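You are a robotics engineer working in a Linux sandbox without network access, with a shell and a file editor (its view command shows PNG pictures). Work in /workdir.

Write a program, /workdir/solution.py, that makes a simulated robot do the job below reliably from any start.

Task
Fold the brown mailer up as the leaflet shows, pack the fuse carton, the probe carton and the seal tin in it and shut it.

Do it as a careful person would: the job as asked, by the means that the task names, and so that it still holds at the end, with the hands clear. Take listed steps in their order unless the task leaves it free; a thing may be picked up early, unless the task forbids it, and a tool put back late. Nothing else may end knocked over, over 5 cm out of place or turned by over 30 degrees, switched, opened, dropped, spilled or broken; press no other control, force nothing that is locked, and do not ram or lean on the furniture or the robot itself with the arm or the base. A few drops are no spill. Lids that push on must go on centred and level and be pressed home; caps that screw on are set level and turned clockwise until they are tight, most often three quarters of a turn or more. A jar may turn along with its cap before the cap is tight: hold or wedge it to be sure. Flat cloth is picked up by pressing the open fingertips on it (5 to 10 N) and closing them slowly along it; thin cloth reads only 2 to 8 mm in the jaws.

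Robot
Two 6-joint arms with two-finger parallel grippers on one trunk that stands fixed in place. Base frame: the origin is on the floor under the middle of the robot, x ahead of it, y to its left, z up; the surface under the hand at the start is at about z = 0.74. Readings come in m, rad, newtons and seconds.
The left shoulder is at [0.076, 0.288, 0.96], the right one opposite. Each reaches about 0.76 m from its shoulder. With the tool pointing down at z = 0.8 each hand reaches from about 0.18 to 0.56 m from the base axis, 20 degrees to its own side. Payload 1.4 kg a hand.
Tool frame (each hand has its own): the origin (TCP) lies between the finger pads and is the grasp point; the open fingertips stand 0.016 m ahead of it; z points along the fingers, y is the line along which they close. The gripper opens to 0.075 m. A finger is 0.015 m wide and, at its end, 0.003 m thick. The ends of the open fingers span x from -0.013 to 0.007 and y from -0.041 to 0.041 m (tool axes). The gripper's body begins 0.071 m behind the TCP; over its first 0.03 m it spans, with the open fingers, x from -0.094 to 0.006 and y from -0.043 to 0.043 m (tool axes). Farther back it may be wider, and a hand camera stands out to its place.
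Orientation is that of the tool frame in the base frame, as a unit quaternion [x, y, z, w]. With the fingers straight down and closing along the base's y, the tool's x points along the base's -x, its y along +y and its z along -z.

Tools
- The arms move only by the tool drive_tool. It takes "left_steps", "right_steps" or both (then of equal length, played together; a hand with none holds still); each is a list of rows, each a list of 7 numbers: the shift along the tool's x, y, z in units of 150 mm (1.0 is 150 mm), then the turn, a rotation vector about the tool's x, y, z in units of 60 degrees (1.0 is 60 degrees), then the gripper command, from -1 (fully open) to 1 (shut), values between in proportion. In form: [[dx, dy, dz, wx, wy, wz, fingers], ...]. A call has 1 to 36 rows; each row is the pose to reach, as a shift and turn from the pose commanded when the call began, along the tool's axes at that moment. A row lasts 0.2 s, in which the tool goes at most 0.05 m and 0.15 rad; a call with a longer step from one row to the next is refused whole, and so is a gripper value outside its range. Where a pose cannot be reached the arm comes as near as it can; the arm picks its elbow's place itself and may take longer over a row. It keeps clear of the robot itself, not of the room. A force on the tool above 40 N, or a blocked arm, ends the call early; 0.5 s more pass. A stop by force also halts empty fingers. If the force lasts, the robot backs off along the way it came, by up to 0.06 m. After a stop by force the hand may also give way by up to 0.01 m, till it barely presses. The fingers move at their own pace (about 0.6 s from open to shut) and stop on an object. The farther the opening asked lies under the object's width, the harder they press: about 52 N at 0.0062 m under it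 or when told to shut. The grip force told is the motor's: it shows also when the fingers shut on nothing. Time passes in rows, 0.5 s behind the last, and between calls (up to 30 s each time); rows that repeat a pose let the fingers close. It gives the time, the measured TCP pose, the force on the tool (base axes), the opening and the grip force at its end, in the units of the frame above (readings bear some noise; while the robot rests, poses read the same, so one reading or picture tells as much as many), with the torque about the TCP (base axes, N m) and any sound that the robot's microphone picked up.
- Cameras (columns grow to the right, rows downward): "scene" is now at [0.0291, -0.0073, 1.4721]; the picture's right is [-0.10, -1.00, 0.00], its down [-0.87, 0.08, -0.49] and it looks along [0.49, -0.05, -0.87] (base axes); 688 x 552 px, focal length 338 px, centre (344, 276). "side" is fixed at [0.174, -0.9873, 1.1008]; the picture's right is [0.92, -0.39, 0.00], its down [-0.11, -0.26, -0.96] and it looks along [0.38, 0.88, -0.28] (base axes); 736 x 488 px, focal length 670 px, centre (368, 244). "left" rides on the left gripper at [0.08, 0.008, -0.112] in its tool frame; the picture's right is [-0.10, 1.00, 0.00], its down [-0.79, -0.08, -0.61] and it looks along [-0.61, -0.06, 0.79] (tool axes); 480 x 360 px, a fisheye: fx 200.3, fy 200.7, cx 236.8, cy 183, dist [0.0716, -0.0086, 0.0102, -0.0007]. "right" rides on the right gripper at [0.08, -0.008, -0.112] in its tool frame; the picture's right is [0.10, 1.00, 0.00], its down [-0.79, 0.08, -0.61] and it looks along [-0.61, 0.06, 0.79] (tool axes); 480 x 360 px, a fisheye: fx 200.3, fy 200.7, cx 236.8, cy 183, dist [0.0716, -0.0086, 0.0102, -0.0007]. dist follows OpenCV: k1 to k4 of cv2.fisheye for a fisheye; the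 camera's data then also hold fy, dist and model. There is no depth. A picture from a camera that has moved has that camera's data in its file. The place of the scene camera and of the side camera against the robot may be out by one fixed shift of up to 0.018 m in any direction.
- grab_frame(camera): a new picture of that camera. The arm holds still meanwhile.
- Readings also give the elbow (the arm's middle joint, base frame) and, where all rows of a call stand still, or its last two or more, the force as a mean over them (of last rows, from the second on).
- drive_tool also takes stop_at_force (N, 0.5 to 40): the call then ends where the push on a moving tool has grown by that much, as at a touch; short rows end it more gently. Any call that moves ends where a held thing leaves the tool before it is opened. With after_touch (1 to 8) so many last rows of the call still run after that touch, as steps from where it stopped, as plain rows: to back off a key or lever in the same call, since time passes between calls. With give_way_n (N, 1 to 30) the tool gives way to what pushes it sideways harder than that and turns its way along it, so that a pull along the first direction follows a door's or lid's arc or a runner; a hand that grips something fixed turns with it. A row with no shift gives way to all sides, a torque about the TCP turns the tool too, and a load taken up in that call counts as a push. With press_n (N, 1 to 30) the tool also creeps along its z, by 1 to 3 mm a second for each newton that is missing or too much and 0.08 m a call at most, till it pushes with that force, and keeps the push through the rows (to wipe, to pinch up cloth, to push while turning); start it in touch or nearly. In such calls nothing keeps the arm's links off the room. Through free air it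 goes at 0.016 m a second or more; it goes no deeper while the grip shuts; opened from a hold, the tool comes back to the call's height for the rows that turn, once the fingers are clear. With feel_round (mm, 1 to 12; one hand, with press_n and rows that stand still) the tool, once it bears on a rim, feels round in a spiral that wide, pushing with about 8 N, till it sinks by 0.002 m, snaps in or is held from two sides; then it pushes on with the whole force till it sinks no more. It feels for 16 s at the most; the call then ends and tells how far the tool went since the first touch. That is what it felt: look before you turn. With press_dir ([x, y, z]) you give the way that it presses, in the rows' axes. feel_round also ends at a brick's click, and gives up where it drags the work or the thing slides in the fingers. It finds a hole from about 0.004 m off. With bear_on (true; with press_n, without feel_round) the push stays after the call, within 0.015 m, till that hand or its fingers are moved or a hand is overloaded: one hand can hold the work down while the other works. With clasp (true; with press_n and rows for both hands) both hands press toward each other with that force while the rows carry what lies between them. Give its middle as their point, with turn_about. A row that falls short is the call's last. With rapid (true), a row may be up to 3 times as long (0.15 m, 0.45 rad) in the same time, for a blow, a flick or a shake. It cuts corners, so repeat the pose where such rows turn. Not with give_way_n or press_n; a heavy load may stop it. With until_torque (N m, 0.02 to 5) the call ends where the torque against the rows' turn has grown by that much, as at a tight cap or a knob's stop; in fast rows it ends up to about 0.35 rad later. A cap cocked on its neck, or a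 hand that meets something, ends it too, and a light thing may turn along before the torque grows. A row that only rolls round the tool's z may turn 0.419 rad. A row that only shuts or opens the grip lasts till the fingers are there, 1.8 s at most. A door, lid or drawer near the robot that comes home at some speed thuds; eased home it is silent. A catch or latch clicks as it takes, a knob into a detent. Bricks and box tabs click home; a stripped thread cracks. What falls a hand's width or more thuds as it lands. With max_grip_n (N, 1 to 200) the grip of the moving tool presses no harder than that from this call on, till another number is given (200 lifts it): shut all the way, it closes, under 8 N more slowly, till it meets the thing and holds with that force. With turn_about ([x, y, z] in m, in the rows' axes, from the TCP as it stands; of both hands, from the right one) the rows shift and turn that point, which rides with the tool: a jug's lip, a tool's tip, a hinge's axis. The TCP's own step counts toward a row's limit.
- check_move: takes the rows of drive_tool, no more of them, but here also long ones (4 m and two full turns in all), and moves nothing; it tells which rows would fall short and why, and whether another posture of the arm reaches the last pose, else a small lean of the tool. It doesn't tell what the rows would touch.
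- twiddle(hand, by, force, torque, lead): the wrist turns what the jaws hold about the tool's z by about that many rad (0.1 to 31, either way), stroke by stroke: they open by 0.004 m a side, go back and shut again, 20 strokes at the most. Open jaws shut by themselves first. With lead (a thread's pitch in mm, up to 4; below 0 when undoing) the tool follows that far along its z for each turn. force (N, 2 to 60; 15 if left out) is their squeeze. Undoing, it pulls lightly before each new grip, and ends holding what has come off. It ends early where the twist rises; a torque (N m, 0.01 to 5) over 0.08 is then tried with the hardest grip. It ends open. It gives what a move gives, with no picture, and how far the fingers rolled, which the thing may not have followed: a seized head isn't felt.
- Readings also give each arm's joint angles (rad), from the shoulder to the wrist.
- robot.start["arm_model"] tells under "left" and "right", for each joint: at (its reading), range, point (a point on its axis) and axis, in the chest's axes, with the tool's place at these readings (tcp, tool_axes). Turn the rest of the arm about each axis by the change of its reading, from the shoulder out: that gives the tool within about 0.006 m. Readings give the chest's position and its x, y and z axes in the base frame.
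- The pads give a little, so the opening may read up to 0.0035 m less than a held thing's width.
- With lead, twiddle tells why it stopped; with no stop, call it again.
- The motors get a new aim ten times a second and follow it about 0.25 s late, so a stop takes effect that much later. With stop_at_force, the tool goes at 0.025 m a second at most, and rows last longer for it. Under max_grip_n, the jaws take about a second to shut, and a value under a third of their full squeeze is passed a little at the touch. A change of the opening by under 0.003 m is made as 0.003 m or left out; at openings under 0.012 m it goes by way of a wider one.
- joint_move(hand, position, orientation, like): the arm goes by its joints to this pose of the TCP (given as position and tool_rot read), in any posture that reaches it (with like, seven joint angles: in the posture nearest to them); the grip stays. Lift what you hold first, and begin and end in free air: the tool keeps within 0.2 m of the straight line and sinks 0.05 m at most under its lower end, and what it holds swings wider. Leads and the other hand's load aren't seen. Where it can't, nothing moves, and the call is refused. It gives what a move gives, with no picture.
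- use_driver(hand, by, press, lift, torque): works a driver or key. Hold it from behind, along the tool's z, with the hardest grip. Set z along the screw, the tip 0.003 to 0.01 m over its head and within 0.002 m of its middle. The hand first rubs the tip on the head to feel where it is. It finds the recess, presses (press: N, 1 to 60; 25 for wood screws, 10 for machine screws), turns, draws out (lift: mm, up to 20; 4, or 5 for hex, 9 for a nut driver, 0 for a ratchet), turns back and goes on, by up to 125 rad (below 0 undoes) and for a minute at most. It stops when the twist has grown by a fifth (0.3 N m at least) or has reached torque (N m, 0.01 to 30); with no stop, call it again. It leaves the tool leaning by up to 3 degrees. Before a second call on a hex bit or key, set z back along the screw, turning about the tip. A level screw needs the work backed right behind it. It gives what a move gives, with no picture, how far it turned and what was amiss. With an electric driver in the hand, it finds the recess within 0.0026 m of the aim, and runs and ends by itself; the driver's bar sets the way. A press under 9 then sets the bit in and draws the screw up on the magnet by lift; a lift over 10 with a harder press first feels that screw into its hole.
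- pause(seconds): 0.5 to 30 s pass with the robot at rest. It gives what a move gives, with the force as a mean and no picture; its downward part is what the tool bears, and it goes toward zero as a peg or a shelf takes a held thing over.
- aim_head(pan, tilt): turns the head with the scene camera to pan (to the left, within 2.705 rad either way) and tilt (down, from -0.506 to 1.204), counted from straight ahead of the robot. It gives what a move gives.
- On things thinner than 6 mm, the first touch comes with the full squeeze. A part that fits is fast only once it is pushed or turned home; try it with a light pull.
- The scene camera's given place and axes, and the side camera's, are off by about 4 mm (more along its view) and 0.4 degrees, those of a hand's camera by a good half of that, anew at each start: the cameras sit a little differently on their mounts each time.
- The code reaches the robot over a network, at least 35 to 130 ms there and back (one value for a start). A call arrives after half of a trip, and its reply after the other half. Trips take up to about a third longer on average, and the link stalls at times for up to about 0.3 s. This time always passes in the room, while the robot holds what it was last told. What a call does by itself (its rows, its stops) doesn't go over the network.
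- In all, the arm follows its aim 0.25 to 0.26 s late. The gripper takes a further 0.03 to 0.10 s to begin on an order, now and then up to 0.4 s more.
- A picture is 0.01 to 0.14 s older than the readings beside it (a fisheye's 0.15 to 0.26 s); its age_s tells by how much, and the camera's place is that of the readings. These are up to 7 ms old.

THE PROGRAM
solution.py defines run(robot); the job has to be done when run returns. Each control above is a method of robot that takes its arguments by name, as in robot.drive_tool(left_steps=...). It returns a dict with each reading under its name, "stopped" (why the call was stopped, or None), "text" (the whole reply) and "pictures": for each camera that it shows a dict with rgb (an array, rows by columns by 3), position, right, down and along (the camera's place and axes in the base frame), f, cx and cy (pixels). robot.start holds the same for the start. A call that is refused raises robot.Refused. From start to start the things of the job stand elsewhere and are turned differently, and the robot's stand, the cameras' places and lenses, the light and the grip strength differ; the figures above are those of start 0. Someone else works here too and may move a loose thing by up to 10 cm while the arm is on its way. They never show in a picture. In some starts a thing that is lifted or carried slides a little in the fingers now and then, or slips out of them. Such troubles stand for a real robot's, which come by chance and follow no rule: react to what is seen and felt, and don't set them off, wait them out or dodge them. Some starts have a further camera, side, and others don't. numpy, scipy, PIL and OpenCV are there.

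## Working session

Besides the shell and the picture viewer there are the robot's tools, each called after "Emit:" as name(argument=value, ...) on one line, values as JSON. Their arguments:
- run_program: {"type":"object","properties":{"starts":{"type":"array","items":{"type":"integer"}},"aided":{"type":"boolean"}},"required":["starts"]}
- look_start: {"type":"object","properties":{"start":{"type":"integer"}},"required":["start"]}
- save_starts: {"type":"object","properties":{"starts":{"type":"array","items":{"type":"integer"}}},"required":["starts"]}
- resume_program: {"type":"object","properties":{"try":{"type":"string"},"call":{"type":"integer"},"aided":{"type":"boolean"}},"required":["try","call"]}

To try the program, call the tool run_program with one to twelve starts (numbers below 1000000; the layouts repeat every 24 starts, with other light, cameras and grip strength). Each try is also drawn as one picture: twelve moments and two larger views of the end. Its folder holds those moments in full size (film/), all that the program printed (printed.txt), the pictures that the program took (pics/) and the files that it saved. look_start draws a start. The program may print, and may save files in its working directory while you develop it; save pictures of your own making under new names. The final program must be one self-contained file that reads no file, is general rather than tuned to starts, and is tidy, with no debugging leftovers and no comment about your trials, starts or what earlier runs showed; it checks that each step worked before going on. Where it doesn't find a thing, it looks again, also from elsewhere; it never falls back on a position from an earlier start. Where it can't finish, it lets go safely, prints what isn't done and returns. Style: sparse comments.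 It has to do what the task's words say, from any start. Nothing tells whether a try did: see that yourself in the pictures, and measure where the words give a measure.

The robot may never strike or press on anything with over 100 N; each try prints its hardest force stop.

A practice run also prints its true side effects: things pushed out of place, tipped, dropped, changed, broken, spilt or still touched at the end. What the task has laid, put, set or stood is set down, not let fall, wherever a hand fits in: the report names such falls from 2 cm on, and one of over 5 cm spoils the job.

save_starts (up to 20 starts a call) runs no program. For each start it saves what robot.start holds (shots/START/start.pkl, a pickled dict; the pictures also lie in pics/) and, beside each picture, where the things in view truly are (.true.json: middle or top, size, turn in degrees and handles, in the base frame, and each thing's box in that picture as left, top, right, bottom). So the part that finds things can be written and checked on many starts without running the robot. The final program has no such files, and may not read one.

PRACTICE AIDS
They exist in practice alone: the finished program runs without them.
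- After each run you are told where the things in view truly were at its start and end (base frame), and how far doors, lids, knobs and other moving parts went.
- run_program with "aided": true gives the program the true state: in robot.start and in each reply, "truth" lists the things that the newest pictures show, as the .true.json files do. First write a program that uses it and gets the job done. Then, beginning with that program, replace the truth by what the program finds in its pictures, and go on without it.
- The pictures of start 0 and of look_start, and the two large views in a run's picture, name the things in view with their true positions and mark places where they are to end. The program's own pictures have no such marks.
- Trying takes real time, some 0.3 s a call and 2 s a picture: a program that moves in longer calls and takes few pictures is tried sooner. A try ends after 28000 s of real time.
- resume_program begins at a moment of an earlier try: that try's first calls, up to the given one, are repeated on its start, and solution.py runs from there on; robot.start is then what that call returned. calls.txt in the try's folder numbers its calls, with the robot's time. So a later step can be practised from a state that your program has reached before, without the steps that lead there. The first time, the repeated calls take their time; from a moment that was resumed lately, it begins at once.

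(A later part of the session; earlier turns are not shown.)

Emit:
run_program(starts=[13,23,1,3,5,6,10,14,21,22,20,7], aided=true)

```text
start 13: the program ran to its end; ended at 1436 s after 760 calls; force stops 0; side effects: none; picture: runs/064_start13/film.png
truly, at the start (base frame, m): brown mailer middle [0.486, 0.099, 0.741], turned 144.0 degrees; fuse carton middle [0.412, 0.351, 0.748], turned -171.0 degrees; brown mailer inside top [0.483, 0.096, 0.743], turned 144.0 degrees; probe carton middle [0.362, 0.468, 0.75], turned 24.0 degrees; seal tin middle [0.219, -0.217, 0.748], turned 145.0 degrees; brown mailer right lid wing middle [0.282, 0.013, 0.741], turned to 0.0 degrees (shut 90.0, open 0.0); brown mailer lid middle [0.373, -0.053, 0.741], turned to -0.0 degrees (shut 90.0, open 0.0); brown mailer tuck flap middle [0.319, -0.126, 0.741], turned to -0.0 degrees (shut 90.0, open 0.0); brown mailer right back ear middle [0.331, 0.096, 0.741], turned to 0.0 degrees (shut 90.0, open 0.0); brown mailer back wall middle [0.429, 0.022, 0.741], turned to -0.0 degrees (shut 90.0, open 0.0); brown mailer right inner wall middle [0.319, 0.222, 0.741], turned to 0.0 degrees (shut 90.0, open 0.0); brown mailer right wall top middle [0.349, 0.2, 0.741], turned to 0.0 degrees (shut 90.0, open 0.0); brown mailer right outer wall middle [0.379, 0.178, 0.741], turned to 0.0 degrees (shut 90.0, open 0.0); brown mailer left lid wing middle [0.463, -0.12, 0.741], turned to 0.0 degrees (shut 90.0, open 0.0); brown mailer right front ear middle [0.443, 0.248, 0.741], turned to -0.0 degrees (shut 90.0, open 0.0); brown mailer left back ear middle [0.528, -0.049, 0.741], turned to 0.0 degrees (shut 90.0, open 0.0)
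truly, at the end (base frame, m): brown mailer middle [0.398, -0.02, 0.741], turned -76.0 degrees; fuse carton middle [0.393, -0.018, 0.751], turned -165.0 degrees; brown mailer inside top [0.402, -0.019, 0.743], turned -76.0 degrees; probe carton middle [0.384, 0.031, 0.753], turned 12.0 degrees; seal tin middle [0.423, -0.062, 0.751], turned -135.0 degrees
truly, parts that move: brown mailer right lid wing turns from 90 (shut) to 0 (open) degrees: 0 at the start, 0 to 158.3 on the way, 93.9 at the end; brown mailer lid turns from 90 (shut) to 0 (open) degrees: -0 at the start, -6.7 to 76.2 on the way, 42.5 at the end; brown mailer tuck flap turns from 90 (shut) to 0 (open) degrees: -0 at the start, -0 to 127.4 on the way, 76.2 at the end; brown mailer right back ear turns from 90 (shut) to 0 (open) degrees: 0 at the start, -7 to 143.1 on the way, 89.6 at the end; brown mailer back wall turns from 90 (shut) to 0 (open) degrees: -0 at the start, -0 to 138.3 on the way, 90.6 at the end; brown mailer right inner wall turns from 90 (shut) to 0 (open) degrees: 0 at the start, 0 to 119.1 on the way, 91.6 at the end; brown mailer right wall top turns from 90 (shut) to 0 (open) degrees: 0 at the start, 0 to 90.1 on the way, 87.8 at the end; brown mailer right outer wall turns from 90 (shut) to 0 (open) degrees: 0 at the start, 0 to 91.9 on the way, 89.6 at the end

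start 23: the program ran to its end; ended at 1451 s after 750 calls; force stops 1, the hardest at 40 N; side effects: none; picture: runs/064_start23/film.png
truly, at the start (base frame, m): brown mailer middle [0.431, 0.051, 0.741], turned 2.0 degrees; fuse carton middle [0.232, 0.382, 0.748], turned 14.0 degrees; brown mailer inside top [0.431, 0.055, 0.743], turned 2.0 degrees; probe carton middle [0.26, 0.316, 0.75], turned -177.0 degrees; seal tin middle [0.248, -0.416, 0.748], turned -86.0 degrees; brown mailer left front ear middle [0.311, -0.047, 0.741], turned to -0.0 degrees (shut 90.0, open 0.0); brown mailer left lid wing middle [0.313, 0.237, 0.741], turned to 0.0 degrees (shut 90.0, open 0.0); brown mailer left back ear middle [0.305, 0.141, 0.741], turned to 0.0 degrees (shut 90.0, open 0.0); brown mailer left wall top middle [0.261, 0.046, 0.741], turned to 0.0 degrees (shut 90.0, open 0.0); brown mailer left inner wall middle [0.224, 0.045, 0.741], turned to 0.0 degrees (shut 90.0, open 0.0); brown mailer left outer wall middle [0.298, 0.047, 0.741], turned to 0.0 degrees (shut 90.0, open 0.0); brown mailer lid middle [0.425, 0.24, 0.741], turned to -0.0 degrees (shut 90.0, open 0.0); brown mailer front wall middle [0.433, -0.045, 0.741], turned to 0.0 degrees (shut 90.0, open 0.0); brown mailer back wall middle [0.428, 0.146, 0.741], turned to -0.0 degrees (shut 90.0, open 0.0); brown mailer tuck flap middle [0.423, 0.33, 0.741], turned to -0.0 degrees (shut 90.0, open 0.0); brown mailer right lid wing middle [0.538, 0.244, 0.741], turned to 0.0 degrees (shut 90.0, open 0.0)
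truly, at the end (base frame, m): brown mailer middle [0.388, 0.005, 0.741], turned -93.0 degrees; fuse carton middle [0.387, 0.008, 0.751], turned -7.0 degrees; brown mailer inside top [0.392, 0.005, 0.743], turned -93.0 degrees; probe carton middle [0.395, 0.057, 0.753], turned 171.0 degrees; seal tin middle [0.408, -0.044, 0.751], turned -38.0 degrees
truly, parts that move: brown mailer left front ear turns from 90 (shut) to 0 (open) degrees: -0 at the start, -8.4 to 144.6 on the way, 89.5 at the end; brown mailer left lid wing turns from 90 (shut) to 0 (open) degrees: 0 at the start, 0 to 163 on the way, 97 at the end; brown mailer left back ear turns from 90 (shut) to 0 (open) degrees: 0 at the start, -1.1 to 144.1 on the way, 89.6 at the end; brown mailer left wall top turns from 90 (shut) to 0 (open) degrees: 0 at the start, -0.1 to 98.8 on the way, 93.7 at the end; brown mailer left inner wall turns from 90 (shut) to 0 (open) degrees: 0 at the start, 0 to 101.2 on the way, 85.7 at the end; brown mailer left outer wall turns from 90 (shut) to 0 (open) degrees: 0 at the start, 0 to 90.4 on the way, 89.6 at the end; brown mailer lid turns from 90 (shut) to 0 (open) degrees: -0 at the start, -6.9 to 91.3 on the way, 91.3 at the end; brown mailer front wall turns from 90 (shut) to 0 (open) degrees: 0 at the start, 0 to 139 on the way, 89.5 at the end

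start 1: the program ran to its end; ended at 1368 s after 729 calls; force stops 0; side effects: none; picture: runs/064_start1/film.png
truly, at the start (base frame, m): brown mailer middle [0.402, -0.114, 0.741], turned 134.0 degrees; fuse carton middle [0.393, 0.317, 0.748], turned -30.0 degrees; brown mailer inside top [0.4, -0.117, 0.743], turned 134.0 degrees; probe carton middle [0.301, 0.219, 0.75], turned 100.0 degrees; seal tin middle [0.355, -0.422, 0.748], turned -98.0 degrees; brown mailer back wall middle [0.334, -0.181, 0.741], turned to -0.0 degrees (shut 90.0, open 0.0); brown mailer lid middle [0.267, -0.246, 0.741], turned to -0.0 degrees (shut 90.0, open 0.0); brown mailer right front ear middle [0.384, 0.039, 0.741], turned to -0.0 degrees (shut 90.0, open 0.0); brown mailer right inner wall middle [0.258, 0.034, 0.741], turned to 0.0 degrees (shut 90.0, open 0.0); brown mailer right wall top middle [0.284, 0.007, 0.741], turned to 0.0 degrees (shut 90.0, open 0.0); brown mailer right outer wall middle [0.31, -0.019, 0.741], turned to 0.0 degrees (shut 90.0, open 0.0); brown mailer left lid wing middle [0.345, -0.327, 0.741], turned to 0.0 degrees (shut 90.0, open 0.0); brown mailer left back ear middle [0.421, -0.268, 0.741], turned to 0.0 degrees (shut 90.0, open 0.0); brown mailer tuck flap middle [0.202, -0.309, 0.741], turned to -0.0 degrees (shut 90.0, open 0.0); brown mailer right lid wing middle [0.188, -0.166, 0.741], turned to 0.0 degrees (shut 90.0, open 0.0); brown mailer right back ear middle [0.249, -0.092, 0.741], turned to 0.0 degrees (shut 90.0, open 0.0)
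truly, at the end (base frame, m): brown mailer middle [0.384, 0.01, 0.741], turned -89.0 degrees; fuse carton middle [0.389, 0.014, 0.751], turned 1.0 degrees; brown mailer inside top [0.388, 0.01, 0.743], turned -89.0 degrees; probe carton middle [0.386, 0.065, 0.753], turned 177.0 degrees; seal tin middle [0.404, -0.036, 0.751], turned -37.0 degrees
truly, parts that move: brown mailer back wall turns from 90 (shut) to 0 (open) degrees: -0 at the start, -0 to 139.3 on the way, 91.1 at the end; brown mailer lid turns from 90 (shut) to 0 (open) degrees: -0 at the start, -6.5 to 91.1 on the way, 91.1 at the end; brown mailer right front ear turns from 90 (shut) to 0 (open) degrees: -0 at the start, -9.9 to 145.1 on the way, 89.5 at the end; brown mailer right inner wall turns from 90 (shut) to 0 (open) degrees: 0 at the start, 0 to 120.4 on the way, 91.6 at the end; brown mailer right wall top turns from 90 (shut) to 0 (open) degrees: 0 at the start, 0 to 90.3 on the way, 87.8 at the end; brown mailer right outer wall turns from 90 (shut) to 0 (open) degrees: 0 at the start, 0 to 91 on the way, 89.6 at the end; brown mailer left lid wing turns from 90 (shut) to 0 (open) degrees: 0 at the start, 0 to 164.3 on the way, 97.7 at the end; brown mailer left back ear turns from 90 (shut) to 0 (open) degrees: 0 at the start, -1.2 to 142.9 on the way, 89.6 at the end

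start 3: the program ran to its end; ended at 1457 s after 758 calls; force stops 2, the hardest at 69 N; side effects: none; picture: runs/064_start3/film.png
truly, at the start (base frame, m): brown mailer middle [0.464, 0.001, 0.741], turned -130.0 degrees; fuse carton middle [0.451, 0.272, 0.748], turned 155.0 degrees; brown mailer inside top [0.467, -0.001, 0.743], turned -130.0 degrees; probe carton middle [0.626, 0.303, 0.75], turned 82.0 degrees; seal tin middle [0.497, -0.43, 0.748], turned 77.0 degrees; brown mailer right front ear middle [0.313, -0.033, 0.741], turned to -0.0 degrees (shut 90.0, open 0.0); brown mailer right wall top middle [0.355, -0.13, 0.741], turned to 0.0 degrees (shut 90.0, open 0.0); brown mailer right inner wall middle [0.332, -0.158, 0.741], turned to 0.0 degrees (shut 90.0, open 0.0); brown mailer right outer wall middle [0.379, -0.101, 0.741], turned to 0.0 degrees (shut 90.0, open 0.0); brown mailer front wall middle [0.39, 0.062, 0.741], turned to 0.0 degrees (shut 90.0, open 0.0); brown mailer right back ear middle [0.458, -0.153, 0.741], turned to 0.0 degrees (shut 90.0, open 0.0); brown mailer back wall middle [0.537, -0.06, 0.741], turned to -0.0 degrees (shut 90.0, open 0.0); brown mailer right lid wing middle [0.538, -0.207, 0.741], turned to 0.0 degrees (shut 90.0, open 0.0); brown mailer left front ear middle [0.469, 0.156, 0.741], turned to -0.0 degrees (shut 90.0, open 0.0); brown mailer left outer wall middle [0.548, 0.103, 0.741], turned to 0.0 degrees (shut 90.0, open 0.0); brown mailer lid middle [0.61, -0.12, 0.741], turned to -0.0 degrees (shut 90.0, open 0.0)
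truly, at the end (base frame, m): brown mailer middle [0.385, 0.005, 0.741], turned -87.0 degrees; fuse carton middle [0.388, 0.008, 0.751], turned -173.0 degrees; brown mailer inside top [0.389, 0.005, 0.743], turned -87.0 degrees; probe carton middle [0.385, 0.056, 0.753], turned -2.0 degrees; seal tin middle [0.41, -0.039, 0.751], turned 168.0 degrees
truly, parts that move: brown mailer right front ear turns from 90 (shut) to 0 (open) degrees: -0 at the start, -5.4 to 143.2 on the way, 89.5 at the end; brown mailer right wall top turns from 90 (shut) to 0 (open) degrees: 0 at the start, 0 to 89.6 on the way, 87.1 at the end; brown mailer right inner wall turns from 90 (shut) to 0 (open) degrees: 0 at the start, 0 to 122.7 on the way, 92.3 at the end; brown mailer right outer wall turns from 90 (shut) to 0 (open) degrees: 0 at the start, 0 to 92.2 on the way, 89.6 at the end; brown mailer front wall turns from 90 (shut) to 0 (open) degrees: 0 at the start, 0 to 138.7 on the way, 89.5 at the end; brown mailer right back ear turns from 90 (shut) to 0 (open) degrees: 0 at the start, -5.7 to 139.9 on the way, 89.6 at the end; brown mailer back wall turns from 90 (shut) to 0 (open) degrees: -0 at the start, -0 to 137.6 on the way, 90.9 at the end; brown mailer right lid wing turns from 90 (shut) to 0 (open) degrees: 0 at the start, 0 to 161.6 on the way, 96.2 at the end

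start 5: the program ran to its end; ended at 1486 s after 760 calls; force stops 0; side effects: none; picture: runs/064_start5/film.png
truly, at the start (base frame, m): brown mailer middle [0.32, -0.07, 0.741], turned -81.0 degrees; fuse carton middle [0.407, 0.237, 0.748], turned 41.0 degrees; brown mailer inside top [0.324, -0.069, 0.743], turned -81.0 degrees; probe carton middle [0.556, 0.205, 0.75], turned -152.0 degrees; seal tin middle [0.392, -0.41, 0.748], turned 14.0 degrees; brown mailer right outer wall middle [0.342, -0.201, 0.741], turned to 0.0 degrees (shut 90.0, open 0.0); brown mailer left outer wall middle [0.299, 0.061, 0.741], turned to 0.0 degrees (shut 90.0, open 0.0); brown mailer left wall top middle [0.293, 0.098, 0.741], turned to 0.0 degrees (shut 90.0, open 0.0); brown mailer right wall top middle [0.348, -0.238, 0.741], turned to 0.0 degrees (shut 90.0, open 0.0); brown mailer left inner wall middle [0.287, 0.134, 0.741], turned to 0.0 degrees (shut 90.0, open 0.0); brown mailer right inner wall middle [0.354, -0.274, 0.741], turned to 0.0 degrees (shut 90.0, open 0.0); brown mailer left back ear middle [0.393, 0.066, 0.741], turned to 0.0 degrees (shut 90.0, open 0.0); brown mailer right front ear middle [0.247, -0.206, 0.741], turned to -0.0 degrees (shut 90.0, open 0.0); brown mailer right back ear middle [0.433, -0.175, 0.741], turned to 0.0 degrees (shut 90.0, open 0.0); brown mailer left front ear middle [0.207, 0.036, 0.741], turned to -0.0 degrees (shut 90.0, open 0.0); brown mailer front wall middle [0.226, -0.085, 0.741], turned to 0.0 degrees (shut 90.0, open 0.0)
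truly, at the end (base frame, m): brown mailer middle [0.392, -0.024, 0.741], turned -75.0 degrees; fuse carton middle [0.393, -0.019, 0.751], turned 6.0 degrees; probe carton middle [0.377, 0.031, 0.753], turned -168.0 degrees; seal tin middle [0.422, -0.067, 0.751], turned 117.0 degrees
truly, parts that move: brown mailer right outer wall turns from 90 (shut) to 0 (open) degrees: 0 at the start, 0 to 91.3 on the way, 89.6 at the end; brown mailer left outer wall turns from 90 (shut) to 0 (open) degrees: 0 at the start, 0 to 90.4 on the way, 89.6 at the end; brown mailer left wall top turns from 90 (shut) to 0 (open) degrees: 0 at the start, 0 to 98.3 on the way, 93.2 at the end; brown mailer right wall top turns from 90 (shut) to 0 (open) degrees: 0 at the start, -0.1 to 90.1 on the way, 88 at the end; brown mailer left inner wall turns from 90 (shut) to 0 (open) degrees: 0 at the start, 0 to 106.7 on the way, 86.2 at the end; brown mailer right inner wall turns from 90 (shut) to 0 (open) degrees: 0 at the start, -0.1 to 112.7 on the way, 91.4 at the end; brown mailer left back ear turns from 90 (shut) to 0 (open) degrees: 0 at the start, -1.1 to 143 on the way, 89.6 at the end; brown mailer right front ear turns from 90 (shut) to 0 (open) degrees: -0 at the start, -8 to 142.6 on the way, 89.5 at the end

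start 6: the program ran to its end; ended at 1371 s after 720 calls; force stops 1, the hardest at 66 N; side effects: none; picture: runs/064_start6/film.png
truly, at the start (base frame, m): brown mailer middle [0.402, -0.066, 0.741], turned -75.0 degrees; fuse carton middle [0.464, 0.174, 0.748], turned -93.0 degrees; brown mailer inside top [0.405, -0.065, 0.743], turned -75.0 degrees; probe carton middle [0.489, 0.39, 0.75], turned -74.0 degrees; seal tin middle [0.359, -0.39, 0.748], turned -78.0 degrees; brown mailer left inner wall middle [0.349, 0.134, 0.741], turned to 0.0 degrees (shut 90.0, open 0.0); brown mailer left wall top middle [0.358, 0.098, 0.741], turned to 0.0 degrees (shut 90.0, open 0.0); brown mailer left outer wall middle [0.368, 0.062, 0.741], turned to 0.0 degrees (shut 90.0, open 0.0); brown mailer left back ear middle [0.461, 0.077, 0.741], turned to 0.0 degrees (shut 90.0, open 0.0); brown mailer left front ear middle [0.279, 0.028, 0.741], turned to -0.0 degrees (shut 90.0, open 0.0); brown mailer right front ear middle [0.342, -0.208, 0.741], turned to -0.0 degrees (shut 90.0, open 0.0); brown mailer front wall middle [0.31, -0.09, 0.741], turned to 0.0 degrees (shut 90.0, open 0.0); brown mailer left lid wing middle [0.556, 0.092, 0.741], turned to 0.0 degrees (shut 90.0, open 0.0); brown mailer right outer wall middle [0.436, -0.194, 0.741], turned to 0.0 degrees (shut 90.0, open 0.0); brown mailer right wall top middle [0.445, -0.23, 0.741], turned to 0.0 degrees (shut 90.0, open 0.0); brown mailer back wall middle [0.494, -0.041, 0.741], turned to -0.0 degrees (shut 90.0, open 0.0)
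truly, at the end (base frame, m): brown mailer middle [0.393, 0.007, 0.741], turned -89.0 degrees; fuse carton middle [0.398, 0.009, 0.751], turned -174.0 degrees; brown mailer inside top [0.397, 0.007, 0.743], turned -89.0 degrees; probe carton middle [0.393, 0.056, 0.753], turned 180.0 degrees; seal tin middle [0.416, -0.04, 0.751], turned 16.0 degrees
truly, parts that move: brown mailer left inner wall turns from 90 (shut) to 0 (open) degrees: 0 at the start, 0 to 105.9 on the way, 86.2 at the end; brown mailer left wall top turns from 90 (shut) to 0 (open) degrees: 0 at the start, -0.1 to 98.1 on the way, 93.2 at the end; brown mailer left outer wall turns from 90 (shut) to 0 (open) degrees: 0 at the start, 0 to 90.4 on the way, 89.6 at the end; brown mailer left back ear turns from 90 (shut) to 0 (open) degrees: 0 at the start, -1.2 to 141.3 on the way, 89.6 at the end; brown mailer left front ear turns from 90 (shut) to 0 (open) degrees: -0 at the start, -10.6 to 141.4 on the way, 89.5 at the end; brown mailer right front ear turns from 90 (shut) to 0 (open) degrees: -0 at the start, -8.3 to 144.3 on the way, 89.5 at the end; brown mailer front wall turns from 90 (shut) to 0 (open) degrees: 0 at the start, 0 to 140.1 on the way, 89.5 at the end; brown mailer left lid wing turns from 90 (shut) to 0 (open) degrees: 0 at the start, 0 to 167.3 on the way, 99.6 at the end

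start 10: the program ran to its end; ended at 1364 s after 691 calls; force stops 1, the hardest at 40 N; side effects: none; picture: runs/064_start10/film.png
truly, at the start (base frame, m): brown mailer middle [0.389, 0.022, 0.741], turned -112.0 degrees; fuse carton middle [0.289, 0.376, 0.748], turned 46.0 degrees; brown mailer inside top [0.393, 0.021, 0.743], turned -112.0 degrees; probe carton middle [0.585, 0.377, 0.75], turned 176.0 degrees; seal tin middle [0.393, -0.28, 0.748], turned -73.0 degrees; brown mailer left front ear middle [0.347, 0.171, 0.741], turned to -0.0 degrees (shut 90.0, open 0.0); brown mailer left inner wall middle [0.465, 0.214, 0.741], turned to 0.0 degrees (shut 90.0, open 0.0); brown mailer left wall top middle [0.452, 0.18, 0.741], turned to 0.0 degrees (shut 90.0, open 0.0); brown mailer left outer wall middle [0.438, 0.145, 0.741], turned to 0.0 degrees (shut 90.0, open 0.0); brown mailer front wall middle [0.3, 0.057, 0.741], turned to 0.0 degrees (shut 90.0, open 0.0); brown mailer left back ear middle [0.522, 0.101, 0.741], turned to 0.0 degrees (shut 90.0, open 0.0); brown mailer right inner wall middle [0.313, -0.17, 0.741], turned to 0.0 degrees (shut 90.0, open 0.0); brown mailer back wall middle [0.478, -0.013, 0.741], turned to -0.0 degrees (shut 90.0, open 0.0); brown mailer right wall top middle [0.326, -0.136, 0.741], turned to 0.0 degrees (shut 90.0, open 0.0); brown mailer right back ear middle [0.431, -0.127, 0.741], turned to 0.0 degrees (shut 90.0, open 0.0); brown mailer right front ear middle [0.256, -0.057, 0.741], turned to -0.0 degrees (shut 90.0, open 0.0)
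truly, at the end (base frame, m): brown mailer middle [0.388, -0.005, 0.741], turned -89.0 degrees; fuse carton middle [0.393, -0.004, 0.751], turned 0.0 degrees; brown mailer inside top [0.392, -0.005, 0.743], turned -89.0 degrees; probe carton middle [0.382, 0.046, 0.753], turned 178.0 degrees; seal tin middle [0.408, -0.054, 0.751], turned -43.0 degrees
truly, parts that move: brown mailer left front ear turns from 90 (shut) to 0 (open) degrees: -0 at the start, -4.6 to 141.6 on the way, 89.5 at the end; brown mailer left inner wall turns from 90 (shut) to 0 (open) degrees: 0 at the start, 0 to 106 on the way, 88.3 at the end; brown mailer left wall top turns from 90 (shut) to 0 (open) degrees: 0 at the start, -0.1 to 99.2 on the way, 91.1 at the end; brown mailer left outer wall turns from 90 (shut) to 0 (open) degrees: 0 at the start, 0 to 90.4 on the way, 89.6 at the end; brown mailer front wall turns from 90 (shut) to 0 (open) degrees: 0 at the start, 0 to 137 on the way, 89.5 at the end; brown mailer left back ear turns from 90 (shut) to 0 (open) degrees: 0 at the start, -1.1 to 142.2 on the way, 89.6 at the end; brown mailer right inner wall turns from 90 (shut) to 0 (open) degrees: 0 at the start, 0 to 117.6 on the way, 90.3 at the end; brown mailer back wall turns from 90 (shut) to 0 (open) degrees: -0 at the start, -0 to 139.3 on the way, 90.9 at the end

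start 14: the program ran to its end; ended at 1433 s after 775 calls; force stops 0; side effects: none; picture: runs/064_start14/film.png
truly, at the start (base frame, m): brown mailer middle [0.51, 0.025, 0.741], turned 178.0 degrees; fuse carton middle [0.505, 0.334, 0.748], turned -112.0 degrees; brown mailer inside top [0.51, 0.021, 0.743], turned 178.0 degrees; probe carton middle [0.366, 0.347, 0.75], turned -9.0 degrees; seal tin middle [0.377, -0.382, 0.748], turned -16.0 degrees; brown mailer right back ear middle [0.385, -0.066, 0.741], turned to 0.0 degrees (shut 90.0, open 0.0); brown mailer right lid wing middle [0.392, -0.162, 0.741], turned to 0.0 degrees (shut 90.0, open 0.0); brown mailer right inner wall middle [0.303, 0.03, 0.741], turned to 0.0 degrees (shut 90.0, open 0.0); brown mailer right wall top middle [0.34, 0.029, 0.741], turned to 0.0 degrees (shut 90.0, open 0.0); brown mailer right outer wall middle [0.378, 0.028, 0.741], turned to 0.0 degrees (shut 90.0, open 0.0); brown mailer lid middle [0.505, -0.165, 0.741], turned to -0.0 degrees (shut 90.0, open 0.0); brown mailer back wall middle [0.507, -0.071, 0.741], turned to -0.0 degrees (shut 90.0, open 0.0); brown mailer tuck flap middle [0.502, -0.255, 0.741], turned to -0.0 degrees (shut 90.0, open 0.0); brown mailer right front ear middle [0.39, 0.122, 0.741], turned to -0.0 degrees (shut 90.0, open 0.0); brown mailer left lid wing middle [0.617, -0.168, 0.741], turned to 0.0 degrees (shut 90.0, open 0.0); brown mailer front wall middle [0.513, 0.12, 0.741], turned to 0.0 degrees (shut 90.0, open 0.0)
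truly, at the end (base frame, m): brown mailer middle [0.402, -0.001, 0.741], turned -90.0 degrees; fuse carton middle [0.406, 0.005, 0.751], turned -179.0 degrees; brown mailer inside top [0.406, -0.001, 0.743], turned -90.0 degrees; probe carton middle [0.406, 0.052, 0.753], turned -6.0 degrees; seal tin middle [0.423, -0.044, 0.751], turned 37.0 degrees
truly, parts that move: brown mailer right back ear turns from 90 (shut) to 0 (open) degrees: 0 at the start, -5.4 to 141.9 on the way, 89.6 at the end; brown mailer right lid wing turns from 90 (shut) to 0 (open) degrees: 0 at the start, 0 to 160.6 on the way, 95.5 at the end; brown mailer right inner wall turns from 90 (shut) to 0 (open) degrees: 0 at the start, 0 to 121.7 on the way, 91.1 at the end; brown mailer right wall top turns from 90 (shut) to 0 (open) degrees: 0 at the start, 0 to 90.7 on the way, 88.3 at the end; brown mailer right outer wall turns from 90 (shut) to 0 (open) degrees: 0 at the start, 0 to 91.5 on the way, 89.6 at the end; brown mailer lid turns from 90 (shut) to 0 (open) degrees: -0 at the start, -6.7 to 91.4 on the way, 91.4 at the end; brown mailer back wall turns from 90 (shut) to 0 (open) degrees: -0 at the start, -0 to 137.5 on the way, 90.8 at the end; brown mailer tuck flap turns from 90 (shut) to 0 (open) degrees: -0 at the start, -0 to 114.9 on the way, 88.2 at the end

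start 21: the program ran to its end; ended at 1543 s after 822 calls; force stops 0; side effects: none; picture: runs/064_start21/film.png
truly, at the start (base frame, m): brown mailer middle [0.424, -0.088, 0.741], turned -49.0 degrees; fuse carton middle [0.378, 0.264, 0.748], turned -20.0 degrees; brown mailer inside top [0.427, -0.086, 0.743], turned -49.0 degrees; probe carton middle [0.447, 0.333, 0.75], turned 4.0 degrees; seal tin middle [0.378, -0.396, 0.748], turned 39.0 degrees; brown mailer front wall middle [0.352, -0.151, 0.741], turned to 0.0 degrees (shut 90.0, open 0.0); brown mailer left front ear middle [0.273, -0.057, 0.741], turned to -0.0 degrees (shut 90.0, open 0.0); brown mailer left outer wall middle [0.338, 0.012, 0.741], turned to 0.0 degrees (shut 90.0, open 0.0); brown mailer left inner wall middle [0.289, 0.068, 0.741], turned to 0.0 degrees (shut 90.0, open 0.0); brown mailer left wall top middle [0.313, 0.04, 0.741], turned to 0.0 degrees (shut 90.0, open 0.0); brown mailer right front ear middle [0.433, -0.243, 0.741], turned to -0.0 degrees (shut 90.0, open 0.0); brown mailer back wall middle [0.497, -0.026, 0.741], turned to -0.0 degrees (shut 90.0, open 0.0); brown mailer left back ear middle [0.415, 0.066, 0.741], turned to 0.0 degrees (shut 90.0, open 0.0); brown mailer right outer wall middle [0.511, -0.189, 0.741], turned to 0.0 degrees (shut 90.0, open 0.0); brown mailer right wall top middle [0.535, -0.217, 0.741], turned to 0.0 degrees (shut 90.0, open 0.0); brown mailer right back ear middle [0.576, -0.119, 0.741], turned to 0.0 degrees (shut 90.0, open 0.0)
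truly, at the end (base frame, m): brown mailer middle [0.394, -0.03, 0.741], turned -77.0 degrees; fuse carton middle [0.394, -0.027, 0.751], turned 10.0 degrees; brown mailer inside top [0.398, -0.029, 0.743], turned -77.0 degrees; probe carton middle [0.379, 0.024, 0.753], turned 11.0 degrees; seal tin middle [0.422, -0.073, 0.751], turned 120.0 degrees
truly, parts that move: brown mailer front wall turns from 90 (shut) to 0 (open) degrees: 0 at the start, 0 to 139.4 on the way, 90.1 at the end; brown mailer left front ear turns from 90 (shut) to 0 (open) degrees: -0 at the start, -9.2 to 144.8 on the way, 89.5 at the end; brown mailer left outer wall turns from 90 (shut) to 0 (open) degrees: 0 at the start, 0 to 90.4 on the way, 89.6 at the end; brown mailer left inner wall turns from 90 (shut) to 0 (open) degrees: 0 at the start, -0.1 to 102.4 on the way, 88.8 at the end; brown mailer left wall top turns from 90 (shut) to 0 (open) degrees: 0 at the start, -0.1 to 98.4 on the way, 90.6 at the end; brown mailer right front ear turns from 90 (shut) to 0 (open) degrees: -0 at the start, -9.2 to 145.6 on the way, 89.5 at the end; brown mailer back wall turns from 90 (shut) to 0 (open) degrees: -0 at the start, -0.1 to 138.4 on the way, 90.8 at the end; brown mailer left back ear turns from 90 (shut) to 0 (open) degrees: 0 at the start, -1.2 to 142.8 on the way, 89.6 at the end

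start 22: the program ran to its end; ended at 1513 s after 772 calls; force stops 0; side effects: none; picture: runs/064_start22/film.png
truly, at the start (base frame, m): brown mailer middle [0.491, 0.052, 0.741], turned 28.0 degrees; fuse carton middle [0.459, 0.489, 0.748], turned -75.0 degrees; brown mailer inside top [0.489, 0.056, 0.743], turned 28.0 degrees; probe carton middle [0.317, 0.448, 0.75], turned 100.0 degrees; seal tin middle [0.406, -0.345, 0.748], turned 101.0 degrees; brown mailer tuck flap middle [0.358, 0.298, 0.741], turned to -0.0 degrees (shut 90.0, open 0.0); brown mailer lid middle [0.401, 0.219, 0.741], turned to -0.0 degrees (shut 90.0, open 0.0); brown mailer left lid wing middle [0.302, 0.166, 0.741], turned to 0.0 degrees (shut 90.0, open 0.0); brown mailer left inner wall middle [0.309, -0.046, 0.741], turned to 0.0 degrees (shut 90.0, open 0.0); brown mailer left wall top middle [0.341, -0.029, 0.741], turned to 0.0 degrees (shut 90.0, open 0.0); brown mailer right lid wing middle [0.5, 0.273, 0.741], turned to 0.0 degrees (shut 90.0, open 0.0); brown mailer left outer wall middle [0.374, -0.011, 0.741], turned to 0.0 degrees (shut 90.0, open 0.0); brown mailer back wall middle [0.446, 0.136, 0.741], turned to -0.0 degrees (shut 90.0, open 0.0); brown mailer left back ear middle [0.338, 0.077, 0.741], turned to 0.0 degrees (shut 90.0, open 0.0); brown mailer left front ear middle [0.428, -0.089, 0.741], turned to -0.0 degrees (shut 90.0, open 0.0); brown mailer right back ear middle [0.554, 0.193, 0.741], turned to 0.0 degrees (shut 90.0, open 0.0)
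truly, at the end (base frame, m): brown mailer middle [0.383, -0.004, 0.741], turned -91.0 degrees; fuse carton middle [0.386, -0.001, 0.751], turned -178.0 degrees; brown mailer inside top [0.387, -0.004, 0.743], turned -91.0 degrees; probe carton middle [0.384, 0.048, 0.753], turned -6.0 degrees; seal tin middle [0.403, -0.051, 0.751], turned 129.0 degrees
truly, parts that move: brown mailer tuck flap turns from 90 (shut) to 0 (open) degrees: -0 at the start, -0 to 115 on the way, 88.3 at the end; brown mailer lid turns from 90 (shut) to 0 (open) degrees: -0 at the start, -7 to 91.3 on the way, 91.3 at the end; brown mailer left lid wing turns from 90 (shut) to 0 (open) degrees: 0 at the start, 0 to 162.8 on the way, 96.9 at the end; brown mailer left inner wall turns from 90 (shut) to 0 (open) degrees: 0 at the start, -0.6 to 101.8 on the way, 88.6 at the end; brown mailer left wall top turns from 90 (shut) to 0 (open) degrees: 0 at the start, -0.6 to 98.4 on the way, 90.8 at the end; brown mailer right lid wing turns from 90 (shut) to 0 (open) degrees: 0 at the start, 0 to 157 on the way, 93.4 at the end; brown mailer left outer wall turns from 90 (shut) to 0 (open) degrees: 0 at the start, 0 to 90.4 on the way, 89.6 at the end; brown mailer back wall turns from 90 (shut) to 0 (open) degrees: -0 at the start, -0 to 138.1 on the way, 90.9 at the end

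start 20: the program ran to its end; ended at 1321 s after 696 calls; force stops 0; side effects: none; picture: runs/064_start20/film.png
truly, at the start (base frame, m): brown mailer middle [0.504, 0.062, 0.741], turned 139.0 degrees; fuse carton middle [0.356, 0.361, 0.748], turned -115.0 degrees; brown mailer inside top [0.501, 0.059, 0.743], turned 139.0 degrees; probe carton middle [0.655, 0.267, 0.75], turned -76.0 degrees; seal tin middle [0.575, -0.431, 0.748], turned 88.0 degrees; brown mailer right lid wing middle [0.294, -0.008, 0.741], turned to 0.0 degrees (shut 90.0, open 0.0); brown mailer tuck flap middle [0.32, -0.149, 0.741], turned to -0.0 degrees (shut 90.0, open 0.0); brown mailer lid middle [0.38, -0.081, 0.741], turned to -0.0 degrees (shut 90.0, open 0.0); brown mailer right back ear middle [0.35, 0.071, 0.741], turned to 0.0 degrees (shut 90.0, open 0.0); brown mailer back wall middle [0.441, -0.01, 0.741], turned to -0.0 degrees (shut 90.0, open 0.0); brown mailer left lid wing middle [0.464, -0.155, 0.741], turned to 0.0 degrees (shut 90.0, open 0.0); brown mailer right outer wall middle [0.404, 0.149, 0.741], turned to 0.0 degrees (shut 90.0, open 0.0); brown mailer right wall top middle [0.376, 0.173, 0.741], turned to 0.0 degrees (shut 90.0, open 0.0); brown mailer right inner wall middle [0.348, 0.197, 0.741], turned to 0.0 degrees (shut 90.0, open 0.0); brown mailer left back ear middle [0.535, -0.09, 0.741], turned to 0.0 degrees (shut 90.0, open 0.0); brown mailer left outer wall middle [0.604, -0.025, 0.741], turned to 0.0 degrees (shut 90.0, open 0.0)
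truly, at the end (base frame, m): brown mailer middle [0.388, 0.003, 0.741], turned -89.0 degrees; fuse carton middle [0.391, 0.005, 0.751], turned -180.0 degrees; brown mailer inside top [0.392, 0.003, 0.743], turned -89.0 degrees; probe carton middle [0.397, 0.056, 0.753], turned -5.0 degrees; seal tin middle [0.411, -0.044, 0.751], turned 180.0 degrees
truly, parts that move: brown mailer right lid wing turns from 90 (shut) to 0 (open) degrees: 0 at the start, 0 to 159.1 on the way, 94.5 at the end; brown mailer tuck flap turns from 90 (shut) to 0 (open) degrees: -0 at the start, -0 to 115.1 on the way, 88.3 at the end; brown mailer lid turns from 90 (shut) to 0 (open) degrees: -0 at the start, -6.6 to 91.3 on the way, 91.3 at the end; brown mailer right back ear turns from 90 (shut) to 0 (open) degrees: 0 at the start, -6.4 to 140 on the way, 89.6 at the end; brown mailer back wall turns from 90 (shut) to 0 (open) degrees: -0 at the start, -0 to 138 on the way, 90.9 at the end; brown mailer left lid wing turns from 90 (shut) to 0 (open) degrees: 0 at the start, 0 to 161.9 on the way, 96.3 at the end; brown mailer right outer wall turns from 90 (shut) to 0 (open) degrees: 0 at the start, -0.2 to 91.2 on the way, 89.6 at the end; brown mailer right wall top turns from 90 (shut) to 0 (open) degrees: 0 at the start, 0 to 90.2 on the way, 87.7 at the end

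start 7: the program ran to its end; ended at 1538 s after 795 calls; force stops 1, the hardest at 70 N; side effects: none; picture: runs/064_start7/film.png
truly, at the start (base frame, m): brown mailer middle [0.367, 0.039, 0.741], turned 37.0 degrees; fuse carton middle [0.343, 0.433, 0.748], turned -144.0 degrees; brown mailer inside top [0.365, 0.042, 0.743], turned 37.0 degrees; probe carton middle [0.42, 0.349, 0.75], turned 92.0 degrees; seal tin middle [0.328, -0.216, 0.748], turned 68.0 degrees; brown mailer right lid wing middle [0.344, 0.259, 0.741], turned to 0.0 degrees (shut 90.0, open 0.0); brown mailer left outer wall middle [0.261, -0.04, 0.741], turned to 0.0 degrees (shut 90.0, open 0.0); brown mailer left back ear middle [0.213, 0.041, 0.741], turned to 0.0 degrees (shut 90.0, open 0.0); brown mailer left wall top middle [0.231, -0.062, 0.741], turned to 0.0 degrees (shut 90.0, open 0.0); brown mailer lid middle [0.254, 0.191, 0.741], turned to -0.0 degrees (shut 90.0, open 0.0); brown mailer tuck flap middle [0.2, 0.263, 0.741], turned to -0.0 degrees (shut 90.0, open 0.0); brown mailer left inner wall middle [0.202, -0.084, 0.741], turned to 0.0 degrees (shut 90.0, open 0.0); brown mailer back wall middle [0.31, 0.116, 0.741], turned to -0.0 degrees (shut 90.0, open 0.0); brown mailer right back ear middle [0.409, 0.188, 0.741], turned to 0.0 degrees (shut 90.0, open 0.0); brown mailer left front ear middle [0.325, -0.11, 0.741], turned to -0.0 degrees (shut 90.0, open 0.0); brown mailer front wall middle [0.424, -0.037, 0.741], turned to 0.0 degrees (shut 90.0, open 0.0)
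truly, at the end (base frame, m): brown mailer middle [0.373, 0.001, 0.741], turned -92.0 degrees; fuse carton middle [0.378, 0.005, 0.751], turned 177.0 degrees; brown mailer inside top [0.377, 0.001, 0.743], turned -92.0 degrees; probe carton middle [0.384, 0.055, 0.753], turned -7.0 degrees; seal tin middle [0.396, -0.046, 0.751], turned 55.0 degrees
truly, parts that move: brown mailer right lid wing turns from 90 (shut) to 0 (open) degrees: 0 at the start, 0 to 159.1 on the way, 94.7 at the end; brown mailer left outer wall turns from 90 (shut) to 0 (open) degrees: 0 at the start, 0 to 90.4 on the way, 89.6 at the end; brown mailer left back ear turns from 90 (shut) to 0 (open) degrees: 0 at the start, -1.1 to 144.1 on the way, 89.6 at the end; brown mailer left wall top turns from 90 (shut) to 0 (open) degrees: 0 at the start, -0.1 to 98.1 on the way, 91.3 at the end; brown mailer lid turns from 90 (shut) to 0 (open) degrees: -0 at the start, -6.7 to 91.2 on the way, 91.2 at the end; brown mailer tuck flap turns from 90 (shut) to 0 (open) degrees: -0 at the start, -0 to 115 on the way, 88.4 at the end; brown mailer left inner wall turns from 90 (shut) to 0 (open) degrees: 0 at the start, 0 to 109.4 on the way, 88.1 at the end; brown mailer back wall turns from 90 (shut) to 0 (open) degrees: -0 at the start, -0 to 138 on the way, 91 at the end
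```

```bash
cd /workdir
for d in runs/064_*; do echo "=== $d $(grep '^== DONE' $d/out.txt | tail -1) | seat rounds R/L: $(grep -c 'eased r at' $d/out.txt)/$(grep -c 'eased l at' $d/out.txt)"; grep -n "^== FAILED\|^Trying\|   !\[" $d/out.txt | grep -v "click, click" | cut -c1-170 | head -8; grep "^\[[0-9]*\] -- " $d/out.txt | grep -v "slide cost\|move the mailer" | cut -d' ' -f3- | uniq -c | awk '$1>1' | tr -s ' ' | tr '\n' ';'; echo; done
```

```text
=== runs/064_start1 == DONE 12 shutting the lid real 2138 | seat rounds R/L: 9/6
184:   ![423] stopped in row 14 (right hand): the held thing left the tool; the commanded pose is now the measured one
 2 start the front wall; 2 start the tuck flap; 2 start the right side; 2 start the left side;
=== runs/064_start10 == DONE 12 shutting the lid real 2212 | seat rounds R/L: 9/6
168:   ![377] stopped in row 13 (right hand): the held thing left the tool; the commanded pose is now the measured one
212:   ![471] left hand out of reach, approached as far as the arm can: row 1 (row 1: the arm can't take that pose from this posture; short by 0.0 m and 0.07 rad)
218:   ![478] stopped in row 13 (left hand): the force on the tool passed its limit at 40 N (the readings are from after the stop); the commanded pose is now the measured
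 2 start the front wall; 2 start the tuck flap; 2 start the right side; 2 start the left side;
=== runs/064_start13 == DONE 11 packing real 1686 | seat rounds R/L: 10/6
39:   ![102] stopped in row 5 (left hand): the arm was blocked; the commanded pose is now the measured one
42:   ![104] stopped in row 11 (left hand): the arm was blocked; the commanded pose is now the measured one
182:   ![407] stopped in row 13 (right hand): the held thing left the tool; the commanded pose is now the measured one
183:   ![409] stopped in row 1 (right hand): the held thing left the tool; the commanded pose is now the measured one
365:== FAILED shutting the lid Failed('could not tuck the flap in')
 2 start the front wall; 2 start the tuck flap; 2 start the right side; 4 tuck the flap in;
=== runs/064_start14 == DONE 12 shutting the lid real 2224 | seat rounds R/L: 9/6
191:   ![428] left hand out of reach, approached as far as the arm can: row 7 (row 7: the arm would meet the other arm; short by 0.006 m and 0.017 rad)
193:   ![430] right hand out of reach, approached as far as the arm can: row 3 (row 3: the arm would meet the other arm; short by 0.004 m and 0.017 rad)
254:   ![557] stopped in row 7 (left hand): the held thing left the tool; the commanded pose is now the measured one
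255:Trying to pack the probe carton: the probe carton is not in the jaws.
291:   ![628] stopped in row 4 (right hand): the held thing left the tool; the commanded pose is now the measured one
292:Trying to pack the seal tin: the seal tin is not in the jaws.
 2 start the front wall; 2 start the tuck flap; 2 start the right side; 2 start the left side; 2 pack the probe carton; 2 pack the seal tin;
=== runs/064_start20 == DONE 12 shutting the lid real 2092 | seat rounds R/L: 9/6
166:   ![383] stopped in row 13 (right hand): the held thing left the tool; the commanded pose is now the measured one
167:   ![385] stopped in row 1 (right hand): the held thing left the tool; the commanded pose is now the measured one
211:   ![479] left hand out of reach, approached as far as the arm can: row 1 (row 1: the arm can't take that pose from this posture; short by 0.0 m and 0.07 rad)
 2 start the front wall; 2 start the tuck flap; 2 start the right side; 2 start the left side;
=== runs/064_start21 == DONE 11 packing real 1888 | seat rounds R/L: 9/6
14:   ![51] stopped in row 4 (left hand): the held thing left the tool; the commanded pose is now the measured one
15:Trying to set the fuse carton aside: the fuse carton is not in the jaws.
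65:   ![153] right hand out of reach, approached as far as the arm can: row 11 (row 11: the arm would meet the robot's body; short by 0.004 m and 0.0 rad)
204:   ![456] stopped in row 13 (right hand): the held thing left the tool; the commanded pose is now the measured one
248:   ![550] left hand out of reach, approached as far as the arm can: row 1 (row 1: the arm can't take that pose from this posture; short by 0.0 m and 0.087 rad)
254:   ![557] stopped in row 13 (left hand): the arm was blocked; the commanded pose is now the measured one
390:== FAILED shutting the lid Failed('could not tuck the flap in')
 2 set the fuse carton aside; 2 start the front wall; 2 start the tuck flap; 2 start the right side; 2 start the left side; 4 tuck the flap in;
=== runs/064_start22 == DONE 12 shutting the lid real 2415 | seat rounds R/L: 10/6
22:   ![68] stopped in row 22 (right hand): the force on the tool changed by as much as was asked; the commanded pose now lies on the row's line, as far along as the tool
197:   ![433] stopped in row 14 (right hand): the held thing left the tool; the commanded pose is now the measured one
253:   ![553] left hand out of reach, approached as far as the arm can: row 1 (row 1: the arm can't take that pose from this posture; short by 0.0 m and 0.087 rad)
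260:   ![560] stopped in row 13 (left hand): the arm was blocked; the commanded pose is now the measured one
 2 start the front wall; 2 start the tuck flap; 3 start the right side; 4 start the left side;
=== runs/064_start23 == DONE 12 shutting the lid real 2312 | seat rounds R/L: 9/6
39:   ![102] stopped in row 22 (right hand): the force on the tool passed its limit at 40 N (the readings are from after the stop); the commanded pose is now the measured
 2 start the front wall; 2 start the tuck flap; 2 start the right side; 2 start the left side;
=== runs/064_start3 == DONE 12 shutting the lid real 2324 | seat rounds R/L: 11/6
19:Trying to set the probe carton aside: a place is out of the left arm's reach.
23:Trying to set the probe carton aside: a place is out of the left arm's reach.
108:   ![258] stopped in row 5 (right hand): the force on the tool passed its limit at 40 N (the readings are from after the stop); the commanded pose is now the measured
189:   ![430] stopped in row 2 (right hand): the force on the tool passed its limit at 69 N (the readings are from after the stop); the commanded pose is now the measured
193:   ![435] stopped in row 11 (right hand): the held thing left the tool; the commanded pose is now the measured one
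247:   ![539] stopped in row 4 (left hand): the held thing left the tool; the commanded pose is now the measured one
 3 set the probe carton aside; 2 start the front wall; 2 start the tuck flap; 3 start the right side; 2 start the left side;
=== runs/064_start5 == DONE 11 packing real 1791 | seat rounds R/L: 9/6
31:   ![85] stopped in row 20 (right hand): the arm was blocked (hand on something outside); the commanded pose is now the measured one
179:   ![403] stopped in row 13 (right hand): the held thing left the tool; the commanded pose is now the measured one
361:== FAILED shutting the lid Failed('could not tuck the flap in')
 2 start the front wall; 2 start the tuck flap; 2 start the right side; 2 start the left side; 4 tuck the flap in;
=== runs/064_start6 == DONE 12 shutting the lid real 2192 | seat rounds R/L: 9/6
30:   ![81] stopped in row 13 (right hand): the arm was blocked; the commanded pose is now the measured one
184:   ![412] stopped in row 2 (right hand): the force on the tool passed its limit at 66 N (the readings are from after the stop); the commanded pose is now the measured
 2 start the front wall; 2 start the tuck flap; 2 start the right side; 2 start the left side;
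=== runs/064_start7 == DONE 12 shutting the lid real 2417 | seat rounds R/L: 9/6
206:   ![464] stopped in row 2 (right hand): the force on the tool passed its limit at 70 N (the readings are from after the stop); the commanded pose is now the measured
257:   ![571] stopped in row 4 (left hand): the held thing left the tool; the commanded pose is now the measured one
 2 start the front wall; 2 start the tuck flap; 2 start the right side; 3 start the left side;
```

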